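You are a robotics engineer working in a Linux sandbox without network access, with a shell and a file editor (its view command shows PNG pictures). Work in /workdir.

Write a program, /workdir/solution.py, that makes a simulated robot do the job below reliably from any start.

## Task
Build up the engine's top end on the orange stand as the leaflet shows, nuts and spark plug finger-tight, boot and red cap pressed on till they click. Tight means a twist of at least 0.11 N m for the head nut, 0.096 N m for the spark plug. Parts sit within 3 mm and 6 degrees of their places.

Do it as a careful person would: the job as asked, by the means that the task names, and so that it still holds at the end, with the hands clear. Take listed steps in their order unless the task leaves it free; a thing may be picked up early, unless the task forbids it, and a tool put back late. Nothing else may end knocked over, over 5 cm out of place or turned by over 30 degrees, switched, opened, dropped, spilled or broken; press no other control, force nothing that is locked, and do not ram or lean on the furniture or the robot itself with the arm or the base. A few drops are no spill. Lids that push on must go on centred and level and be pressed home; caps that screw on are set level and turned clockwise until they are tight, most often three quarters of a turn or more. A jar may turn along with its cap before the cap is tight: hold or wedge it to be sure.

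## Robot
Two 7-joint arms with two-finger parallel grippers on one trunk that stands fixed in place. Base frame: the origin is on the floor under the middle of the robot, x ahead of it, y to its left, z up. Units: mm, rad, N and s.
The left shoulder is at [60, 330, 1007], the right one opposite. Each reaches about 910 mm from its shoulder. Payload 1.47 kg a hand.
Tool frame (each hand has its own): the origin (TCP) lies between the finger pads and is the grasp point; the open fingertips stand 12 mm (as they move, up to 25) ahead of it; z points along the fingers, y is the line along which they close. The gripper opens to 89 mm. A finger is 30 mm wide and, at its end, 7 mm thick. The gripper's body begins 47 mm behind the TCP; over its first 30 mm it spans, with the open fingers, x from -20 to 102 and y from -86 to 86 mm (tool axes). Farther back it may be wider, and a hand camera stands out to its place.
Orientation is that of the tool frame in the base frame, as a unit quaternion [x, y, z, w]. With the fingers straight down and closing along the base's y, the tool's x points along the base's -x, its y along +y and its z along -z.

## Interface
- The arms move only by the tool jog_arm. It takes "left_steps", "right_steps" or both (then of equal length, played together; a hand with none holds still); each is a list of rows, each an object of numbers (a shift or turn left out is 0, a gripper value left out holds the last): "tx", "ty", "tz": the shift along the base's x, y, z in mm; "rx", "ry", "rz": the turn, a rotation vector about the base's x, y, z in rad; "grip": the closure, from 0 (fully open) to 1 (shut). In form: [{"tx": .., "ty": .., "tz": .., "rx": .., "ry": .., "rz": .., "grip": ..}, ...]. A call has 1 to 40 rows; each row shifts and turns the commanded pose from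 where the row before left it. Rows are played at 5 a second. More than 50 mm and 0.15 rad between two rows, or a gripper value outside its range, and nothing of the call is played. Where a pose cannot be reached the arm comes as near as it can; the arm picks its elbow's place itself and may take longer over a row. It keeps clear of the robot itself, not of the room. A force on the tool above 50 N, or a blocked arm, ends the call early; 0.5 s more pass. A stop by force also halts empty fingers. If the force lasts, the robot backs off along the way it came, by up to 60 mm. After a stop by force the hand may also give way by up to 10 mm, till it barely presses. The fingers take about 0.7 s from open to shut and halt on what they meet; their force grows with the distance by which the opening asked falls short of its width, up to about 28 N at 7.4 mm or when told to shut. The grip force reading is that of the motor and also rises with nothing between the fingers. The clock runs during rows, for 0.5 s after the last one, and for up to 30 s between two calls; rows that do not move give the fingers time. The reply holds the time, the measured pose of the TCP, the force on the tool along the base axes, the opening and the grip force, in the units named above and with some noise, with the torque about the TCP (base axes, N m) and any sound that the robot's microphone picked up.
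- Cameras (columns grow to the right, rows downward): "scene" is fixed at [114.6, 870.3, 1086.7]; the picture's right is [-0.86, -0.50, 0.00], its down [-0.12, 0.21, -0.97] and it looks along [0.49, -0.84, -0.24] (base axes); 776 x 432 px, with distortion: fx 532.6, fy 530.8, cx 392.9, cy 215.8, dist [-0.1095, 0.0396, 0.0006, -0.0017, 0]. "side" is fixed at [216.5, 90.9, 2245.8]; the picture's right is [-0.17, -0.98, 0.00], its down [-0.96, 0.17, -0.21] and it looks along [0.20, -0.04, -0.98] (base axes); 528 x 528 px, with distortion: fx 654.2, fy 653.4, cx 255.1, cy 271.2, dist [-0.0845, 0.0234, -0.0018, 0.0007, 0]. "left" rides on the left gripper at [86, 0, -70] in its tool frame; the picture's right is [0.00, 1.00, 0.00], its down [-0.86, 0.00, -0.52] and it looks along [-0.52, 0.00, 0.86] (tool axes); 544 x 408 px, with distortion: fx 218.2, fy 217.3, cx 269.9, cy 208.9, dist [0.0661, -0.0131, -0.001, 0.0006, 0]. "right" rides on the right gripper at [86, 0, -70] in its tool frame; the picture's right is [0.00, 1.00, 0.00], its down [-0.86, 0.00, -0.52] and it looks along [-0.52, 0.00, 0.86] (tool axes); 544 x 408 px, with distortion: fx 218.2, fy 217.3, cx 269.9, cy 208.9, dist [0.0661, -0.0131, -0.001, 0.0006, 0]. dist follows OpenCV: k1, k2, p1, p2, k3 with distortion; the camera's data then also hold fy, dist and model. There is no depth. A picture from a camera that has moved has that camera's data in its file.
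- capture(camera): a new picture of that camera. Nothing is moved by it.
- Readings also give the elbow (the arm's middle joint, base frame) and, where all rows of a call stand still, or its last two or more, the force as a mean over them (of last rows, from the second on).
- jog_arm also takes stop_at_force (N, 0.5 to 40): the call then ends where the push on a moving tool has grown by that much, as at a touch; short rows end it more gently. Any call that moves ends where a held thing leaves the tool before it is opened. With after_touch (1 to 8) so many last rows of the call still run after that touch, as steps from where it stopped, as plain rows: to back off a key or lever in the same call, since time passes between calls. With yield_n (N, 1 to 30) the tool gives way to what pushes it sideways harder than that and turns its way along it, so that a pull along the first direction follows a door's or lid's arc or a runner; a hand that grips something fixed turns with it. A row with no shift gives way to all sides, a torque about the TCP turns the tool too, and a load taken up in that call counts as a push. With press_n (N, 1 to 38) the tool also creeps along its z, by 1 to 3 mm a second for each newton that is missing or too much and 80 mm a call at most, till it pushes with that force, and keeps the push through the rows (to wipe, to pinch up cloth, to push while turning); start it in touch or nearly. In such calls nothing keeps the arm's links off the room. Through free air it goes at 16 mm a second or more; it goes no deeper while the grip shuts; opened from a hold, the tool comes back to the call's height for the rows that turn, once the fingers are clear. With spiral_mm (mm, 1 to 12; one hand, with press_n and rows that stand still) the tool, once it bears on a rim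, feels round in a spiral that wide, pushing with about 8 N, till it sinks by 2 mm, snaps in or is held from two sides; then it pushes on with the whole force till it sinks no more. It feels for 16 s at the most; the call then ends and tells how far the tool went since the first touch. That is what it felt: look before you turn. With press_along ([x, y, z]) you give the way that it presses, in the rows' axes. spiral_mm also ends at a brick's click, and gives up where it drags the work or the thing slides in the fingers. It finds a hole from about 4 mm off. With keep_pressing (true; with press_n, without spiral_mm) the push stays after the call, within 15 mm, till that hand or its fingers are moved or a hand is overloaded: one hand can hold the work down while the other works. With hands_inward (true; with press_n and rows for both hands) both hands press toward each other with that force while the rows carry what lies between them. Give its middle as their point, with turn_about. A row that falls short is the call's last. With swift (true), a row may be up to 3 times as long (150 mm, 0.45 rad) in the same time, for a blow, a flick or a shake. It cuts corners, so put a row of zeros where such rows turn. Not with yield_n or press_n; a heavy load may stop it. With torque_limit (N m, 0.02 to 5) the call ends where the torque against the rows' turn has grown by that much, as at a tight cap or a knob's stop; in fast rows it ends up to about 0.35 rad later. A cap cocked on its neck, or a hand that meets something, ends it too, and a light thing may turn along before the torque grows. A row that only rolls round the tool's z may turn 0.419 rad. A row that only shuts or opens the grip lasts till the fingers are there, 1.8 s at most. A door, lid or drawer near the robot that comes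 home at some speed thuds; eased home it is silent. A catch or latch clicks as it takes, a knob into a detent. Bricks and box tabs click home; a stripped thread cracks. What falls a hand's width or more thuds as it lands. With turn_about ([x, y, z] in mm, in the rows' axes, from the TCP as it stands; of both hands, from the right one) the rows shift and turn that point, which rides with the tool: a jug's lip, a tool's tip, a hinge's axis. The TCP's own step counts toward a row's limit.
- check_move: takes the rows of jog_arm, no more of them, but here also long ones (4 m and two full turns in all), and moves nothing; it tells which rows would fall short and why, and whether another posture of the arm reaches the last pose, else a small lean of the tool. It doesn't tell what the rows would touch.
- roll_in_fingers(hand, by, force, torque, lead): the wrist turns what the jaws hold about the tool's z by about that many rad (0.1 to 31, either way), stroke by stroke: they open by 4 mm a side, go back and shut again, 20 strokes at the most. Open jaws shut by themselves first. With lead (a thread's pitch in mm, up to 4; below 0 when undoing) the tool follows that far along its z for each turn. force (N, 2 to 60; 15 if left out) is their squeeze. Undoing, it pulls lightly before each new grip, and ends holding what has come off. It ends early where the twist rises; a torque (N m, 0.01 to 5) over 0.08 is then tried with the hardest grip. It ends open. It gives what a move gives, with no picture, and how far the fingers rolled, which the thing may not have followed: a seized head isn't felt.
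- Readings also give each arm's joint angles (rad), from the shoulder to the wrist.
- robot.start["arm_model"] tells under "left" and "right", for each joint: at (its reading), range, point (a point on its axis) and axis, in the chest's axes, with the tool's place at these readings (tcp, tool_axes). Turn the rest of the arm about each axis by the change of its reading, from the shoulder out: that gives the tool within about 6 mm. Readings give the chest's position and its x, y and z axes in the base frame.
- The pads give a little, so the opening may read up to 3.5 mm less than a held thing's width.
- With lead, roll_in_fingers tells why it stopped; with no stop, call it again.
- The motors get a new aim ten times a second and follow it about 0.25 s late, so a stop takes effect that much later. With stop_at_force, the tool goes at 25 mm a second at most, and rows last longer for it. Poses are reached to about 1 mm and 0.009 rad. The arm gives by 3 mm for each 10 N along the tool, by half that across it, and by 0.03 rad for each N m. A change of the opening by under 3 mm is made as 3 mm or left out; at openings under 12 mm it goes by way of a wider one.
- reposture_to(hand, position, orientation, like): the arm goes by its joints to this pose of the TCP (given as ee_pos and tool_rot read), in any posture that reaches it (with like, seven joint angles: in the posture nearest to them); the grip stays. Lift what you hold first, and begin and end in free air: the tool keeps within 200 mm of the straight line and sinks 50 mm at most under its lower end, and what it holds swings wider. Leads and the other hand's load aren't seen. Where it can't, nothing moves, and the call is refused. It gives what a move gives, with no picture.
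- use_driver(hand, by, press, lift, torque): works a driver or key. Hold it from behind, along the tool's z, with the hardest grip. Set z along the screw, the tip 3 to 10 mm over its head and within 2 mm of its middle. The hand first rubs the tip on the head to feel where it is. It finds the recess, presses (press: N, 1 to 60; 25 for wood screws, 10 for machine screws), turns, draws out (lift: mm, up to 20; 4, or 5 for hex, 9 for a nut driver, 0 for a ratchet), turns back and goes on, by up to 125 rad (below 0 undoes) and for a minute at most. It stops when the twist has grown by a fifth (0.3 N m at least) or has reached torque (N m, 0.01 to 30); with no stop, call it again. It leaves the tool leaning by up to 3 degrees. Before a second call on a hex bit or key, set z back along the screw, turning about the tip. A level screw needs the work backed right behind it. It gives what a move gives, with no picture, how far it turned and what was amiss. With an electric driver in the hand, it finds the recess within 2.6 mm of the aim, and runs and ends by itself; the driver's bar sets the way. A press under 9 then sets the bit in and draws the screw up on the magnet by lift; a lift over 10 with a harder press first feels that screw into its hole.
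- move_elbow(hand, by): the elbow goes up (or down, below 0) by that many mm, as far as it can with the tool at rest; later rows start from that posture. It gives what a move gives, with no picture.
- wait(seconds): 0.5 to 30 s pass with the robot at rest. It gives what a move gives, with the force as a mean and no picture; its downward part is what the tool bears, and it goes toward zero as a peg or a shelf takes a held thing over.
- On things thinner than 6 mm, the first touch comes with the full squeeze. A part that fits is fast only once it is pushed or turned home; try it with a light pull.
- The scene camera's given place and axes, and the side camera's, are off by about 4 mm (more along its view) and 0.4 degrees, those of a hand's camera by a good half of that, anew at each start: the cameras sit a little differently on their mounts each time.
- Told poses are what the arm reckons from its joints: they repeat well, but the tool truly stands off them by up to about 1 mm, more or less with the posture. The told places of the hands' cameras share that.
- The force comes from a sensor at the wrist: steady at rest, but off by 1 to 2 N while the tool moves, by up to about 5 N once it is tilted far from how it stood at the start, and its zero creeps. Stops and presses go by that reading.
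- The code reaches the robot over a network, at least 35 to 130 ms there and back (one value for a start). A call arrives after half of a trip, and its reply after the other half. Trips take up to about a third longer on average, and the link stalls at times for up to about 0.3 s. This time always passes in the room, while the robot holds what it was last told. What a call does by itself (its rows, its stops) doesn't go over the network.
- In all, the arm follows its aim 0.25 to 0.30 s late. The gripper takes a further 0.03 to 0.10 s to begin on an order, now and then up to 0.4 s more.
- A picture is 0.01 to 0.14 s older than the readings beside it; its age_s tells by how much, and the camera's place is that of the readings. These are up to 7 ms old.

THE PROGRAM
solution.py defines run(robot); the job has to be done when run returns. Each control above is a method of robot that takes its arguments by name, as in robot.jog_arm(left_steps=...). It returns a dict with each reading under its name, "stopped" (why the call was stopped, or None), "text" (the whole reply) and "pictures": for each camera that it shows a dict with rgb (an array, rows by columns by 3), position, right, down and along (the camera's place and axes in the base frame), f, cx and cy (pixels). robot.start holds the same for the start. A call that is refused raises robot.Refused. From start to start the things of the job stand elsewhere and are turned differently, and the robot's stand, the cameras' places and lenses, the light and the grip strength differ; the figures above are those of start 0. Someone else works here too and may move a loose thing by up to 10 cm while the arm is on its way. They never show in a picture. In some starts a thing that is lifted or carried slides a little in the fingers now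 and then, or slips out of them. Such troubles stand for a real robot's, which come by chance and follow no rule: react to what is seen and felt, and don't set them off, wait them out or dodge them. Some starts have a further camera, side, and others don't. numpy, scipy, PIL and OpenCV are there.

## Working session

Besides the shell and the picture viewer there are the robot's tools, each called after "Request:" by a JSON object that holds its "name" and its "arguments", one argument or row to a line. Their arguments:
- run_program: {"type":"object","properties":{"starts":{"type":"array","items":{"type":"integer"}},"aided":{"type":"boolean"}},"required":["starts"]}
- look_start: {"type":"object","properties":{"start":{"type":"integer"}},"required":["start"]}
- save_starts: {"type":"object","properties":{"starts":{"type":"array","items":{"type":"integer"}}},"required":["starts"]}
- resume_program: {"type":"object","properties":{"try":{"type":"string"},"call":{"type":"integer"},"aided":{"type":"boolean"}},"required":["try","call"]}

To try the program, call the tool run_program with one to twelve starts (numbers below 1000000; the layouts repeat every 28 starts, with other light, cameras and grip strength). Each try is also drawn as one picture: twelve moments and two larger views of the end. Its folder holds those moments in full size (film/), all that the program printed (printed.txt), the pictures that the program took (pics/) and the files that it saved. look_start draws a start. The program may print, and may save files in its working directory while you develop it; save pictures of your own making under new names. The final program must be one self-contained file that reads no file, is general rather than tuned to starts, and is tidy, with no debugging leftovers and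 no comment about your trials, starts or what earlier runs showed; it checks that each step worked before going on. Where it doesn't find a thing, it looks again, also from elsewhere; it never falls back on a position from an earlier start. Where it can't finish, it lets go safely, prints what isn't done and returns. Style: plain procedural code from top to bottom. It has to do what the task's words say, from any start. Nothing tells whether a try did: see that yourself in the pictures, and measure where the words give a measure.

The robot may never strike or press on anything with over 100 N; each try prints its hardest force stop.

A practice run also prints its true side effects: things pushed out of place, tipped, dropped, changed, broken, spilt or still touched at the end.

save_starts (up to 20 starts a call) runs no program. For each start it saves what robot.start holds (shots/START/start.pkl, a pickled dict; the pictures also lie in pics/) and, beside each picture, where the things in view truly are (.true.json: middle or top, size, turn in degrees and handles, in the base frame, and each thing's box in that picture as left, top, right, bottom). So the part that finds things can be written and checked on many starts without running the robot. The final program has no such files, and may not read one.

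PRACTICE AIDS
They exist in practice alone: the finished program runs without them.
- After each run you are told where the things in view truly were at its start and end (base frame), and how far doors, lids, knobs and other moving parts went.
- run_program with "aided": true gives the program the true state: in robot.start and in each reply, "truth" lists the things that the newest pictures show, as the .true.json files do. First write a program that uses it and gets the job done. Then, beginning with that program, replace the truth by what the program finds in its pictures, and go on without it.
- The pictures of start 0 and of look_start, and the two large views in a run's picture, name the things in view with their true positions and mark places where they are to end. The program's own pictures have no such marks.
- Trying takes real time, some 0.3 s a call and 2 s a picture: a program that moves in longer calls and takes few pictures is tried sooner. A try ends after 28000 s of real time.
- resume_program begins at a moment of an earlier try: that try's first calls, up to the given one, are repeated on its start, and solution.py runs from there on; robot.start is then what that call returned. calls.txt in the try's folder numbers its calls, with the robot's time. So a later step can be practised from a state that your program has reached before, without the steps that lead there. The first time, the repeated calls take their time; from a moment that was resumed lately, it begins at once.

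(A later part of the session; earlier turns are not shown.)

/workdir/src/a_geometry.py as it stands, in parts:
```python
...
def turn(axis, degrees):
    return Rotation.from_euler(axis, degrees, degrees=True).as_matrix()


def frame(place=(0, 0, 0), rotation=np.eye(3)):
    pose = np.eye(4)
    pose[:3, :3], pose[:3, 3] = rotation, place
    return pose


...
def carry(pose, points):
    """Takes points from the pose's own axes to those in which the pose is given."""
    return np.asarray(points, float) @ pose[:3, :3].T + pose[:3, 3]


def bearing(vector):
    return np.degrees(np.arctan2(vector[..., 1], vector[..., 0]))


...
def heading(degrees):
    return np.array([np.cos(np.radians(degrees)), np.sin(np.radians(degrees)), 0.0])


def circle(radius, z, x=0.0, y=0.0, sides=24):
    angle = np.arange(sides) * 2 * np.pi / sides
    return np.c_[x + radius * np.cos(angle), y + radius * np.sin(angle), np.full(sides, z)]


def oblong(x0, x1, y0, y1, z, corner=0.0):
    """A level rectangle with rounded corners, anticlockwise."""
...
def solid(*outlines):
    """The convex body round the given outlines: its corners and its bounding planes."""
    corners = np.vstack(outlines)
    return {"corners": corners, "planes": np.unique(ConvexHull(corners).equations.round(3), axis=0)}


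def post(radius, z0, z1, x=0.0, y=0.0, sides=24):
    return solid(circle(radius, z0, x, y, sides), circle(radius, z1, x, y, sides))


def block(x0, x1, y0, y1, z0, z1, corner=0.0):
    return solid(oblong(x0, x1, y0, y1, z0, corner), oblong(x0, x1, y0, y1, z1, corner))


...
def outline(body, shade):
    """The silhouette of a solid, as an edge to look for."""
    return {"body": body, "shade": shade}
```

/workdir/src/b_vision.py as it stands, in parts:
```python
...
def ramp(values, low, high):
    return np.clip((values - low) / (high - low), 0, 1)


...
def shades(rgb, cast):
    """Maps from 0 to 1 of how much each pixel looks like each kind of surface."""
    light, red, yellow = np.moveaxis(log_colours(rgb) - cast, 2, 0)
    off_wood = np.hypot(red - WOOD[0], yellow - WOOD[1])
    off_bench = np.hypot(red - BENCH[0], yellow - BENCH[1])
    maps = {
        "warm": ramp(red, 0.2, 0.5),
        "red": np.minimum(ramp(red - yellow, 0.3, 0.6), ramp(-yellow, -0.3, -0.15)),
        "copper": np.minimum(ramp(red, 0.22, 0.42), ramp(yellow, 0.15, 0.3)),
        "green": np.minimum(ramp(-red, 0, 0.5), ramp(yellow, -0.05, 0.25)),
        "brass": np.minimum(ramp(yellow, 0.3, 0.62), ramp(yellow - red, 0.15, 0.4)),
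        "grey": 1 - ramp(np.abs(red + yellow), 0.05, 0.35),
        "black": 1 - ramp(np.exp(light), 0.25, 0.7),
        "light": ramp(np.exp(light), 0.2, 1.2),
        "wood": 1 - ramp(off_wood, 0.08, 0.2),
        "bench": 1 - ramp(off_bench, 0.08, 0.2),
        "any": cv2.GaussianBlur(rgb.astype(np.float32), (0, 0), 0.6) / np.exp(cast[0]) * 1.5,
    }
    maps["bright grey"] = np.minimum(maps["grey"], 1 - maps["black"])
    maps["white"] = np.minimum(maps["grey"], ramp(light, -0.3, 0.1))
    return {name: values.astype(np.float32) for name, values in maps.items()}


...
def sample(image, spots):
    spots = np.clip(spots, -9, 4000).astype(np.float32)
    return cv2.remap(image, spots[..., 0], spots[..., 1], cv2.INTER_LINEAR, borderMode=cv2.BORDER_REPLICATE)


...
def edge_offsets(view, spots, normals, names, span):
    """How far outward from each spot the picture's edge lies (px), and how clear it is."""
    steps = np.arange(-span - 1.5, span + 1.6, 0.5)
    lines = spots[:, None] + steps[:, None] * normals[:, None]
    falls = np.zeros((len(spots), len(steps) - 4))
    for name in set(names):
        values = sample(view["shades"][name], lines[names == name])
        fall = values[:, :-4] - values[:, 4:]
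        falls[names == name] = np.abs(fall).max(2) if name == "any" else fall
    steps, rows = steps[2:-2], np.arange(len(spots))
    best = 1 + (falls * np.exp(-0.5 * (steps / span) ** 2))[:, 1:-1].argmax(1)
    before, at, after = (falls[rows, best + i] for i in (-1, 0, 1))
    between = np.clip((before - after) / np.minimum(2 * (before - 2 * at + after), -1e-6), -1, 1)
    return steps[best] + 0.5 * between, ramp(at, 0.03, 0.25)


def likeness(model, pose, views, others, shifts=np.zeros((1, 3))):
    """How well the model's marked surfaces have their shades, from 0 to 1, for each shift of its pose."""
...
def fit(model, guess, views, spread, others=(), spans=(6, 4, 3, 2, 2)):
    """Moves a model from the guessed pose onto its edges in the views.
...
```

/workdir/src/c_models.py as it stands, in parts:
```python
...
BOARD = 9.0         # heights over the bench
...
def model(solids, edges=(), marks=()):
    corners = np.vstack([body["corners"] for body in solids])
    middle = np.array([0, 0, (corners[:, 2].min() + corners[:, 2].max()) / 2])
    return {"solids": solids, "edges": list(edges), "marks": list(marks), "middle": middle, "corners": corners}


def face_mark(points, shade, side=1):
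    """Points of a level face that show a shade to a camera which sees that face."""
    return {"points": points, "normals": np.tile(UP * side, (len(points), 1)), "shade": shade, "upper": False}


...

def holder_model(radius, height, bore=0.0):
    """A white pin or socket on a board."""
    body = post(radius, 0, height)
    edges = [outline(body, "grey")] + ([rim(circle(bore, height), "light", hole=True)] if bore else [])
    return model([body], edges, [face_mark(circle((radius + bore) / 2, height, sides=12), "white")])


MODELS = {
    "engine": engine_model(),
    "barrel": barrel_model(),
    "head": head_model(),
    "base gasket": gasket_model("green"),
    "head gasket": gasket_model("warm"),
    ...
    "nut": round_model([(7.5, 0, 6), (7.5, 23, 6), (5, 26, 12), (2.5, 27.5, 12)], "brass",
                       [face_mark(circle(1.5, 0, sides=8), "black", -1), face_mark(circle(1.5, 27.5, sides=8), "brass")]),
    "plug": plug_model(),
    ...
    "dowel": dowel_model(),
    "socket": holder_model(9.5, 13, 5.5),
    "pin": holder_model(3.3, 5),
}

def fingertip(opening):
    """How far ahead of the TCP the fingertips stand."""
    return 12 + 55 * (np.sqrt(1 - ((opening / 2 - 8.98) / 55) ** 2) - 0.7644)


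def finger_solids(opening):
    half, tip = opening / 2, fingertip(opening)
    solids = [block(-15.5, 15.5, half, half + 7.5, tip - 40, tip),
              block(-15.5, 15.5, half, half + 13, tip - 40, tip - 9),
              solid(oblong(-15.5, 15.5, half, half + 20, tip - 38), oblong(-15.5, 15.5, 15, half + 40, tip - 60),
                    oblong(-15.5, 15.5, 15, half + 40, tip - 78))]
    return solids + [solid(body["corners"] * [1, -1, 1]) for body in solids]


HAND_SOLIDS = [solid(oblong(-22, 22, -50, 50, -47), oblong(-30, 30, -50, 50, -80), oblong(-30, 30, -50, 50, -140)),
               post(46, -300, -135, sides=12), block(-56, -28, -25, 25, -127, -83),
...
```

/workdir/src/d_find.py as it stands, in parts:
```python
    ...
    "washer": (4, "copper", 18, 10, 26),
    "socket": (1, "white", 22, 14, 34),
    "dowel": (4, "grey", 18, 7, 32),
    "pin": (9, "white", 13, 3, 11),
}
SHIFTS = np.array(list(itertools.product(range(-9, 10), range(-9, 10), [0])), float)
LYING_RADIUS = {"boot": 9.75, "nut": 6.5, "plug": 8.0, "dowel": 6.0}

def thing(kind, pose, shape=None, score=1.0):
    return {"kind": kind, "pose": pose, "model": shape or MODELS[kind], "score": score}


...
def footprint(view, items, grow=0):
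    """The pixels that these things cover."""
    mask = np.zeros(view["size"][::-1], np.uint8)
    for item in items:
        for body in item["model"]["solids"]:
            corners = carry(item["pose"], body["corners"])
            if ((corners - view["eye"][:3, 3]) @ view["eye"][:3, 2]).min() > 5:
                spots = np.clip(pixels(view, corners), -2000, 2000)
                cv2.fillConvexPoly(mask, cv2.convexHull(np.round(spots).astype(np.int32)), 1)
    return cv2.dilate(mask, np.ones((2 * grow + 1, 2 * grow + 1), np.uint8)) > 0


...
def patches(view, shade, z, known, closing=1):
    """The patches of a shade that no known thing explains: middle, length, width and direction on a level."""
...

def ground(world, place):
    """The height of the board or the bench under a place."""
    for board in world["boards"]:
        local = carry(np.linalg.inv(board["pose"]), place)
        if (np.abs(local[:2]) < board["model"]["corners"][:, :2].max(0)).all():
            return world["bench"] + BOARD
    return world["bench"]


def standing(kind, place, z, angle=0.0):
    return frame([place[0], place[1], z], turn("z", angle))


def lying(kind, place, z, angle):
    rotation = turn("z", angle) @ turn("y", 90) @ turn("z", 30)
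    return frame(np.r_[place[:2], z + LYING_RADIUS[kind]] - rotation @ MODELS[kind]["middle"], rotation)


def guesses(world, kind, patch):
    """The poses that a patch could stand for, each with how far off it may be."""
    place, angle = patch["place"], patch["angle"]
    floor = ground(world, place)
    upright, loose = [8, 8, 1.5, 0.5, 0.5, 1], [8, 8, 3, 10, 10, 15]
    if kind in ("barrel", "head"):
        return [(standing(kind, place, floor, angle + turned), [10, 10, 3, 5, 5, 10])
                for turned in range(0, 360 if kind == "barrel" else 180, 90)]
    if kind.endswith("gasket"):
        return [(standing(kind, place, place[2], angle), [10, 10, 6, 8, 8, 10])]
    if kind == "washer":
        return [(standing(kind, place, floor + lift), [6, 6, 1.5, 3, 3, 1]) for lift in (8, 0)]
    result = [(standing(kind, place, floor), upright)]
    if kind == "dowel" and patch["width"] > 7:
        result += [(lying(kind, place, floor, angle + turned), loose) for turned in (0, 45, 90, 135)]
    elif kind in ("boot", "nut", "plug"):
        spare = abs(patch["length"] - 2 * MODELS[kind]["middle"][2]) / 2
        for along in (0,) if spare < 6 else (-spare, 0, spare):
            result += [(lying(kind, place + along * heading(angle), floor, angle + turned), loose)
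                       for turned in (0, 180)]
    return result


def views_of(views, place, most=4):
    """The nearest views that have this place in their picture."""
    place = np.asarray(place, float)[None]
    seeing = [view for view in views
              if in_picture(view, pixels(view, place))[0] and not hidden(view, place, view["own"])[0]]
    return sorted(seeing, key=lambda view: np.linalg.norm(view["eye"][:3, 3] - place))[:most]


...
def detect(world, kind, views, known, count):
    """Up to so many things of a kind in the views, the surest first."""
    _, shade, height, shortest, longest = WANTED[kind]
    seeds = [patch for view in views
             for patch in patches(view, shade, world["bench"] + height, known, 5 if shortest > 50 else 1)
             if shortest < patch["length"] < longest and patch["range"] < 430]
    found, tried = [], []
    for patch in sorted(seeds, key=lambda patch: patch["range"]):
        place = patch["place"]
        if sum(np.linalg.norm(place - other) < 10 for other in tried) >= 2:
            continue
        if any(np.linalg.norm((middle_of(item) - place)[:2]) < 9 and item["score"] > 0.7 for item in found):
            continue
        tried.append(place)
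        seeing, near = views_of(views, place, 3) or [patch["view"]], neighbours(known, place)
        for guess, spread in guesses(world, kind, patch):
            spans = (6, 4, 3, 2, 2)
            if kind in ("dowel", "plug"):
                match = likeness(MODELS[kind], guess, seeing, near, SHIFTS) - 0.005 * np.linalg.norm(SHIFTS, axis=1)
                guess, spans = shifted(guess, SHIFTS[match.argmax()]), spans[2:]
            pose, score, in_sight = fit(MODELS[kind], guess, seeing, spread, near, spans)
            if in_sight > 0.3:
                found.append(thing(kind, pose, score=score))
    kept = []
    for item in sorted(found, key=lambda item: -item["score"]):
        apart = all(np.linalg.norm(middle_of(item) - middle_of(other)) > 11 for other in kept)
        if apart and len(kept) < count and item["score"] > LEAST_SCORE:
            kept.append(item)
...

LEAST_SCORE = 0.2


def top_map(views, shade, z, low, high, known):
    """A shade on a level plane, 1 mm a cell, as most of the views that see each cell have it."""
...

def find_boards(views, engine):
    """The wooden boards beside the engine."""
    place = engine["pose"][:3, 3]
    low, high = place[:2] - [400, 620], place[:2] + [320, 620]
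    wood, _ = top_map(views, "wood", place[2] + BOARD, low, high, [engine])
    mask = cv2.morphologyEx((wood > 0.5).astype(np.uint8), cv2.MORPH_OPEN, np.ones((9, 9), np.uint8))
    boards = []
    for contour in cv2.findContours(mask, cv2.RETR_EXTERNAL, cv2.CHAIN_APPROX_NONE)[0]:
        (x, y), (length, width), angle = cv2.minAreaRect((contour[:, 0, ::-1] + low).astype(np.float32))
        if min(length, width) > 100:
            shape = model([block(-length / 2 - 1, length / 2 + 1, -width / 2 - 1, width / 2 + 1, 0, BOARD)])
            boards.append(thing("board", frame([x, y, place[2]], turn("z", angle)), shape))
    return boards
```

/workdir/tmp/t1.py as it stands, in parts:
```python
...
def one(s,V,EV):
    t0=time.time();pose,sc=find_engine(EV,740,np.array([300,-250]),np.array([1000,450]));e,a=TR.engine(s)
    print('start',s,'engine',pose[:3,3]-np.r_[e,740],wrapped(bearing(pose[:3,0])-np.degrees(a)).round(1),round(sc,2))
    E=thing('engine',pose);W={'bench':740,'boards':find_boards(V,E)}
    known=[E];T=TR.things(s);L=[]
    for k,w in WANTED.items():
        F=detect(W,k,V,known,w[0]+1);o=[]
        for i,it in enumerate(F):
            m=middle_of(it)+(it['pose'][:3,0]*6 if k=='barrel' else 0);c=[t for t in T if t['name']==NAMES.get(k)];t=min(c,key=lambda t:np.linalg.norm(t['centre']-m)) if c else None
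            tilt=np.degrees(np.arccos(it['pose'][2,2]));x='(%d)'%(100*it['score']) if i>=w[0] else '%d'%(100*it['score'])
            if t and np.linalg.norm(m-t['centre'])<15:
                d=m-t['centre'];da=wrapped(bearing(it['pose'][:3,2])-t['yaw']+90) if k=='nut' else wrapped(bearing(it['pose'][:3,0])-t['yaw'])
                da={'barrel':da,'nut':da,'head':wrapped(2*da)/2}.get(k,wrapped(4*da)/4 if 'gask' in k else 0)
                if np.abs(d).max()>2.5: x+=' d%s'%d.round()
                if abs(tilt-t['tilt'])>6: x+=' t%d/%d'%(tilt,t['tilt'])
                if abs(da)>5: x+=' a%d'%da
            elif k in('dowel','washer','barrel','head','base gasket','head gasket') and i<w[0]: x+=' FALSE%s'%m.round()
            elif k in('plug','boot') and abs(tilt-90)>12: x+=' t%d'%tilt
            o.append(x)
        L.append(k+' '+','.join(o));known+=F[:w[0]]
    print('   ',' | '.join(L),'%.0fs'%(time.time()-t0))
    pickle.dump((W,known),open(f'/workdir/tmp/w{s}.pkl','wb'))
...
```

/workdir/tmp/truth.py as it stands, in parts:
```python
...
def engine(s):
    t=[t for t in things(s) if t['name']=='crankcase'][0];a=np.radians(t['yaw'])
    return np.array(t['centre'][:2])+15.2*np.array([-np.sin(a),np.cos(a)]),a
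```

View /workdir/tmp/a.png

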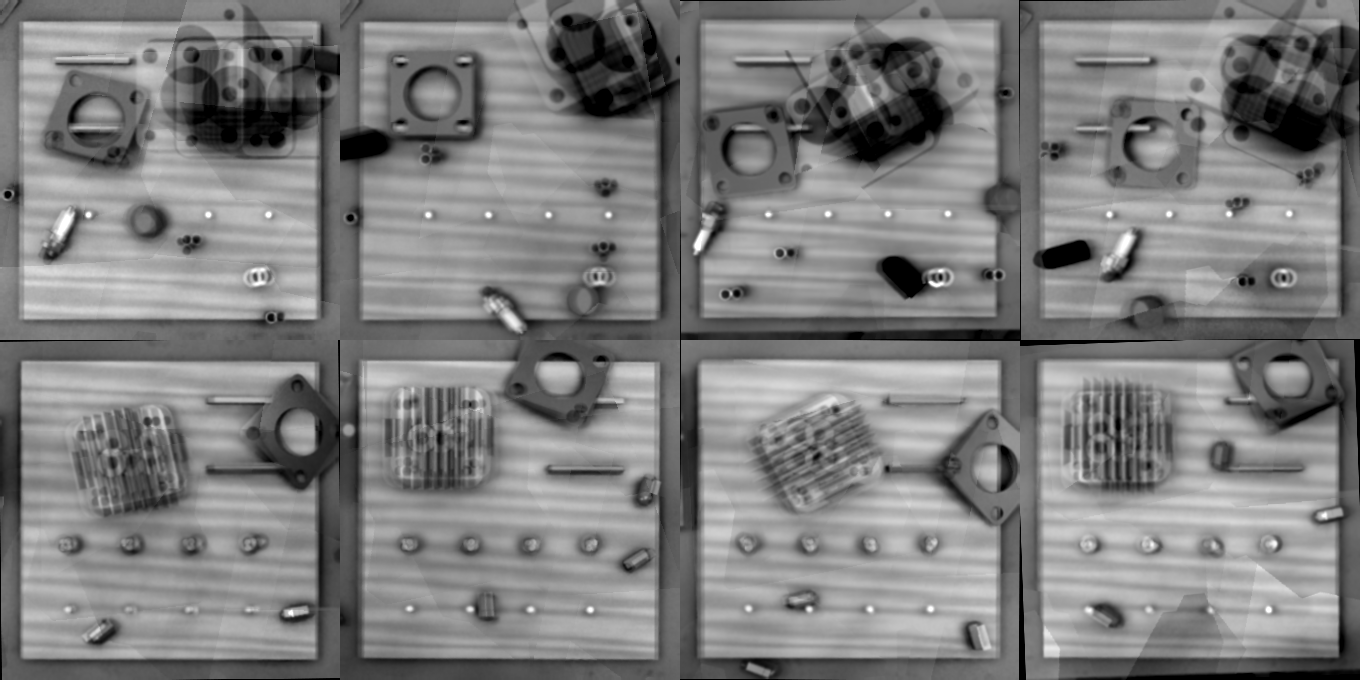

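```bash
cd /workdir; python - <<'EOF'
s=open('src/c_models.py').read()
a=s.index("def holder_model");b=s.index("MODELS = {")
s=s[:a]+'''def board_model(side, holders):
    """A parts board with two rails toward one side and its white holders (x, y, radius, height)."""
    rails = [block(x - 3, x + 3, 76 * side - 39, 76 * side + 39, BOARD, BOARD + 8) for x in (41, 109)]
    posts = [post(radius, BOARD, BOARD + height, x, y, 12) for x, y, radius, height in holders]
    tops = np.array([[x, y, BOARD + height] for x, y, radius, height in holders if radius < 4])
    return model([block(-150, 150, -150, 150, 0, BOARD)] + rails + posts,
                 [rim(oblong(-150, 150, -150, 150, BOARD), "wood", BOARD)] + [outline(body, "grey") for body in posts],
                 [face_mark(tops, "white")])


BOARDS = [board_model(1, [(-45, y, 3.3, 5) for y in (80, 20, -40, -100)] + [(-108, -90, 9.5, 13)]),
          board_model(-1, [(x, y, radius, height) for y in (100, 40, -20, -80)
                           for x, radius, height in ((-100, 3.3, 5), (-35, 6.5, 8), (-35, 3.3, 12))])]

'''+s[b:]
s=s.replace('''    "socket": holder_model(9.5, 13, 5.5),
    "pin": holder_model(3.3, 5),
''','')
s=s.replace('''[face_mark(circle(1.5, 0, sides=8), "black", -1), face_mark(circle(1.5, 27.5, sides=8), "brass")]),''','''[face_mark(circle(1.5, 0, sides=12), "hole", -1), face_mark(circle(2, 27.5, sides=12), "lit")]),''')
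a=s.index("def finger_solids");b=s.index("HAND_SOLIDS")
s=s[:a]+'''def finger_solids(opening, closed=None):
    """Both fingers at an opening, or the room they sweep as they close from there."""
    closed = closed or opening
    inner, half, tip = closed / 2, opening / 2, fingertip(closed)
    solids = [block(-15, 15, inner, half + 7.2, tip - 40, tip),
              block(-15, 15, inner, half + 13, tip - 40, tip - 9),
              solid(oblong(-15, 15, half, half + 20, tip - 38), oblong(-15, 15, 15, half + 40, tip - 60),
                    oblong(-15, 15, 15, half + 40, tip - 78))]
    return solids + [solid(body["corners"] * [1, -1, 1]) for body in solids]


'''+s[b:]
open('src/c_models.py','w').write(s)

s=open('src/b_vision.py').read()
s=s.replace('''        "light": ramp''','''        "hole": 1 - ramp(np.exp(light), 0.2, 0.42),
        "lit": ramp(np.exp(light), 0.2, 0.42),
        "light": ramp''')
s=s.replace('''    for name in set(names):
        values = sample(view["shades"][name], lines[names == name])
        fall = values[:, :-4] - values[:, 4:]
        falls[names == name] = np.abs(fall).max(2) if name == "any" else fall
''','''    colours = sample(view["shades"]["any"], lines)
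    contrast = np.abs(colours[:, :-4] - colours[:, 4:]).max(2)
    for name in set(names):
        chosen = names == name
        falls[chosen] = contrast[chosen] * (1.0 if name == "any" else 0.5 if name in ("warm", "brass") else 0.0)
        if name != "any":
            values = sample(view["shades"][name], lines[chosen])
            falls[chosen] += values[:, :-4] - values[:, 4:]
''')
open('src/b_vision.py','w').write(s)

s=open('src/d_find.py').read()
s=s.replace('''    "socket": (1, "white", 22, 14, 34),
''','').replace('''    "pin": (9, "white", 13, 3, 11),
''','')
s=s.replace('''        for body in item["model"]["solids"]:
            corners = carry(item["pose"], body["corners"])
''','''        for body in item["model"]["solids"]:
            corners = carry(item["pose"], body["corners"])
''')
a=s.index("def ground(");b=s.index("def views_of")
s=s[:a]+'''def ground(world, place):
    """The height of the board or the bench under a place."""
    on_board = any((np.abs(carry(np.linalg.inv(board["pose"]), place)[:2]) < 150).all() for board in world["boards"])
    return world["bench"] + BOARD * on_board


def standing(place, z, angle=0.0):
    return frame([place[0], place[1], z], turn("z", angle))


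def lying(kind, place, z, angle, pitch=0.0):
    rotation = turn("z", angle) @ turn("y", 90 - pitch) @ turn("z", 30)
    return frame(np.r_[place[:2], z + LYING_RADIUS[kind]] - rotation @ MODELS[kind]["middle"], rotation)


def guesses(world, kind, patch):
    """The poses that a patch could stand for, each with how far off it may be."""
    place, angle = patch["place"], patch["angle"]
    floor = ground(world, place)
    by_an_edge = any(ground(world, place + 20 * heading(way)) != floor for way in range(0, 360, 45))
    upright, loose = [8, 8, 1.5, 0.5, 0.5, 1], [8, 8, 3, 12, 12, 15]
    if kind in ("barrel", "head"):
        return [(standing(place, floor, angle + turned), [10, 10, 3, 5, 5, 10])
                for turned in range(0, 360 if kind == "barrel" else 180, 90)]
    if kind.endswith("gasket"):
        return [(standing(place, place[2], angle), [10, 10, 6, 8, 8, 10])]
    if kind == "washer":
        return [(standing(place, floor + lift), [6, 6, 1.5, 3, 3, 1]) for lift in (8, 0)]
    floors = [world["bench"], world["bench"] + BOARD] if by_an_edge else [floor]
    result = [(standing(place, z), upright) for z in floors]
    if kind == "cap":
        return result + [(standing(place, world["bench"] + 5), loose)]
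    if kind == "dowel":
        return result + [(lying(kind, place, floor, angle + turned), loose)
                         for turned in (0, 45, 90, 135) if patch["width"] > 7]
    spare = abs(patch["length"] - 2 * MODELS[kind]["middle"][2]) / 2
    rests = [(z, 0) for z in floors] + [(world["bench"] + 5, pitch) for pitch in (-25, 25) if by_an_edge]
    for along, (z, pitch), turned in itertools.product((0,) if spare < 6 else (-spare, 0, spare), rests, (0, 180)):
        result.append((lying(kind, place + along * heading(angle), z, angle + turned, pitch), loose))
    return result


'''+s[b:]
a=s.index("def find_boards")
s=s[:a]+'''def find_boards(views, engine, low, high):
    """The two parts boards."""
    bench = engine["pose"][2, 3]
    wood, _ = top_map(views, "wood", bench + BOARD, low, high, [engine])
    mask = cv2.morphologyEx((wood > 0.5).astype(np.uint8), cv2.MORPH_OPEN, np.ones((9, 9), np.uint8))
    boards = []
    for contour in cv2.findContours(mask, cv2.RETR_EXTERNAL, cv2.CHAIN_APPROX_NONE)[0]:
        place, sides, angle = cv2.minAreaRect((contour[:, 0, ::-1] + low).astype(np.float32))
        if not 250 < min(sides) <= max(sides) < 360:
            continue
        seeing = views_of(views, np.r_[place, bench], 5) or views
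        pose = fit(dict(BOARDS[0], edges=BOARDS[0]["edges"][:1]), standing(place, bench, angle), seeing,
                   [15, 15, 0.3, 0.05, 0.05, 4], [engine], (14, 8, 4, 2))[0]
        ways = [(shape, pose @ frame(rotation=turn("z", turned))) for shape in BOARDS for turned in range(0, 360, 90)]
        shape, pose = max(ways, key=lambda way: likeness(*way, seeing, [engine])[0])
        pose, score, _ = fit(shape, pose, seeing, [2, 2, 0.3, 0.05, 0.05, 1], [engine], (3, 2))
        boards.append(thing("board", pose, shape, score))
    return sorted(boards, key=lambda board: -board["score"])[:2]


def holders(world):
    """The white pins and sockets on the boards, which could be taken for small parts."""
    return [thing("holders", board["pose"], model(board["model"]["solids"][3:])) for board in world["boards"]]


def find_clutter(world, views, known):
    """Blocks round what else is on the bench: low ones for coloured things, a slope for the leaflet."""
    low, high, bench = world["low"], world["high"], world["bench"]
    clutter = []
    for shade, closing in (("brass", 9), ("white", 31)):
        mask = (top_map(views, shade, bench + 5, low, high, known)[0] > 0.5).astype(np.uint8)
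        mask = cv2.morphologyEx(cv2.erode(mask, np.ones((3, 3))), cv2.MORPH_CLOSE, np.ones((closing, closing)))
        for contour in cv2.findContours(mask, cv2.RETR_EXTERNAL, cv2.CHAIN_APPROX_SIMPLE)[0]:
            base = np.c_[contour[:, 0, ::-1] + low, np.full(len(contour), bench)]
            if cv2.contourArea(contour) < 1500:
                continue
            if shade == "brass":
                clutter.append(thing("rag", np.eye(4), model([solid(base, base + 60 * UP)])))
            elif base[:, 0].min() > world["engine"]["pose"][0, 3] + 90 and np.ptp(base[:, 1]) > 120:
                clutter.append(thing("leaflet", np.eye(4), model([solid(base, base + [60, 0, 270])])))
    return clutter

'''
s=s.replace('''             for patch in patches(view, shade, world["bench"] + height, known, 5 if shortest > 50 else 1)
''','''             for patch in patches(view, shade, world["bench"] + height, masked, 5 if shortest > 50 else 1)
''').replace('''    seeds = [patch for view''','''    masked = known + (holders(world) if kind in ("dowel", "plug") else [])
    seeds = [patch for view''')
s=s.replace("spans = (6, 4, 3, 2, 2)\n","spans = (6, 5, 4, 3, 2, 2)\n").replace("spans[2:]","spans[3:]")
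s=s.replace("\n\nLEAST_SCORE = 0.2\n","").replace("LYING_RADIUS =","LEAST_SCORE = 0.25\nLYING_RADIUS =",1)
open('src/d_find.py','w').write(s)
s=open('tmp/t1.py').read()
s=s.replace("""W={'bench':740,'boards':find_boards(V,E)}""","""low=np.round(pose[:2,3])-[400,620];high=low+[760,1240];W={'bench':740,'boards':find_boards(V,E,low,high),'low':low,'high':high,'engine':E}""")
s=s.replace("    print('   ',' | '","    W['clutter']=find_clutter(W,V,known);L+=['%s%s'%(c['kind'],(c['model']['corners'].min(0)[:2]-e).round()) for c in W['clutter']]+['B%d %.2f %.1f'%(b['model'] is BOARDS[1],b['score'],bearing(b['pose'][:3,0])) for b in W['boards']]\n    print('   ',' | '")
open('tmp/t1.py','w').write(s)
EOF
cd tmp;export OMP_NUM_THREADS=1 OPENBLAS_NUM_THREADS=1; python t1.py 0 1 2 3 4 5 > o1.txt & python t1.py 6 7 8 9 10 11 > o2.txt; wait; cat o1.txt o2.txt | grep -v "^start"
```

```text
    barrel 87 | head 77 | base gasket 81 | head gasket 71,(29) | cap 88 | boot 88,(54) | nut 71,70 a-179,63 t68/90 a-171,61 t72/90,(31) | plug 50 | washer 86,84,82,81 | dowel 49,49,46,45,(30) d[ 1. -9.  9.] | rag[ 50. 413.] | leaflet[ 142. -167.] | B0 0.69 0.1 | B1 0.40 3.3 9s
    barrel 80 | head 56,(47) d[-11.  -2.  -1.] | base gasket 82 | head gasket 73 | cap 88 | boot 86 t115,(59) | nut 89,84 a-179,69,62 d[ 0. -0.  3.],(32) | plug 38,(26) | washer 90,86,86,77,(27) | dowel 56,54,50,50 | rag[ 41. 434.] | leaflet[ 166. -131.] | B0 0.52 0.0 | B1 0.32 -0.6 9s
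    barrel 77 | head 73 | base gasket 82 | head gasket 62 | cap 84 | boot 93,(47) | nut 92,85,69,62,(34) | plug 52 | washer 80,60,52,48 d[ 1. -5. -9.],(26) | dowel 57,52,48,47,(33) d[-10.   2.  -2.] t90/0 | rag[-10. 420.] | leaflet[ 102. -216.] | B0 0.62 0.1 | B1 0.34 -0.6 11s
    barrel 84 | head 75,(46) d[-11.  -1.  -0.] | base gasket 84 | head gasket 68 | cap 72 | boot 85,(41) | nut 81,70,68,62,(27) | plug 53 | washer 91,86,82,79 | dowel 54,54,50,40 | rag[ 24. 440.] | leaflet[ 162. -183.] | B0 0.65 -0.0 | B1 0.43 -0.1 9s
    barrel 86 | head 75,(40) | base gasket 81 | head gasket 66 | cap 84 | boot 86,(43) t0 | nut 93,78,77 t82/90 a179,72 | plug 41 | washer 92,91,88,86 | dowel 49,48,47,46 | rag[ 65. 443.] | leaflet[ 212. -187.] | B0 0.61 0.0 | B1 0.38 -0.3 8s
    barrel 76 | head 64 | base gasket 85 | head gasket 76 | cap 90 | boot 88,(34) t0 | nut 87,73,68,63,(27) d[-0.  0. 15.] t0/90 a117 | plug 27 | washer 91,90,88,87 | dowel 47,47,45,45 | rag[143. 414.] | leaflet[296. -87.] | B0 0.63 0.2 | B1 0.38 0.0 9s
    barrel 78 | head 69 | base gasket 78 | head gasket 61 d[ 3. -1.  1.],(32) | cap 60 | boot 90,(48) t0 | nut 84,73,72,66,(32) | plug 40 | washer 82,79,76,73 | dowel 53,51,45,38,(29) d[-1. -7. -8.] | rag[ 13. 439.] | leaflet[ 155. -136.] | B0 0.54 -0.3 | B1 0.35 0.2 9s
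    barrel 90 | head 64 d[-1.  0. -3.],(26) d[-13.   7.   3.] | base gasket 85 | head gasket 69 | cap 86 | boot 89 t69,(64) | nut 82,70,65,64 t61/90 a-169,(29) | plug 53 | washer 88,82,80,75,(29) | dowel 55,54,54,49 | rag[ 49. 427.] | leaflet[ 160. -203.] | B0 0.70 0.2 | B1 0.32 0.0 11s
    barrel 80 | head 76 | base gasket 81 | head gasket 67 | cap 86 | boot 91,(65) | nut 79,72,61,60 t61/90,(37) | plug 47,(26) | washer 90,84,80,75,(31) | dowel 55,55,54,32,(31) d[ 1.  9. -8.] | rag[ 30. 431.] | leaflet[ 168. -209.] | B0 0.65 0.0 | B1 0.29 -0.2 10s
    barrel 77 | head 69 | base gasket 87 | head gasket 69 | cap 91 | boot 95,(45) | nut 80,75,73,65,(27) | plug 48 | washer 80,74,64,49 d[0. 3. 2.],(32) d[  1.   5. -10.] | dowel 54,54,51,46 | rag[ -7. 429.] | leaflet[ 141. -228.] | B0 0.64 -0.1 | B1 0.43 -1.9 9s
    barrel  | head 68 | base gasket 82 | head gasket 65 | cap 88 | boot 73,(32) | nut 89,87,70,66,(25) | plug 44 | washer 90,87,87,86,(42) | dowel 51,46,43,42 | rag[120. 421.] | leaflet[222. -95.] | B0 0.62 -0.1 | B1 0.42 0.8 10s
    barrel 83 | head 69 | base gasket 84 | head gasket 65 | cap 88 | boot 89,(45) | nut 83,72,69,69,(30) | plug 55 | washer 88,86,77,75 | dowel 55,54,52,32 | rag[ -3. 430.] | leaflet[ 124. -143.] | B0 0.71 0.1 | B1 0.40 1.1 10s
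```

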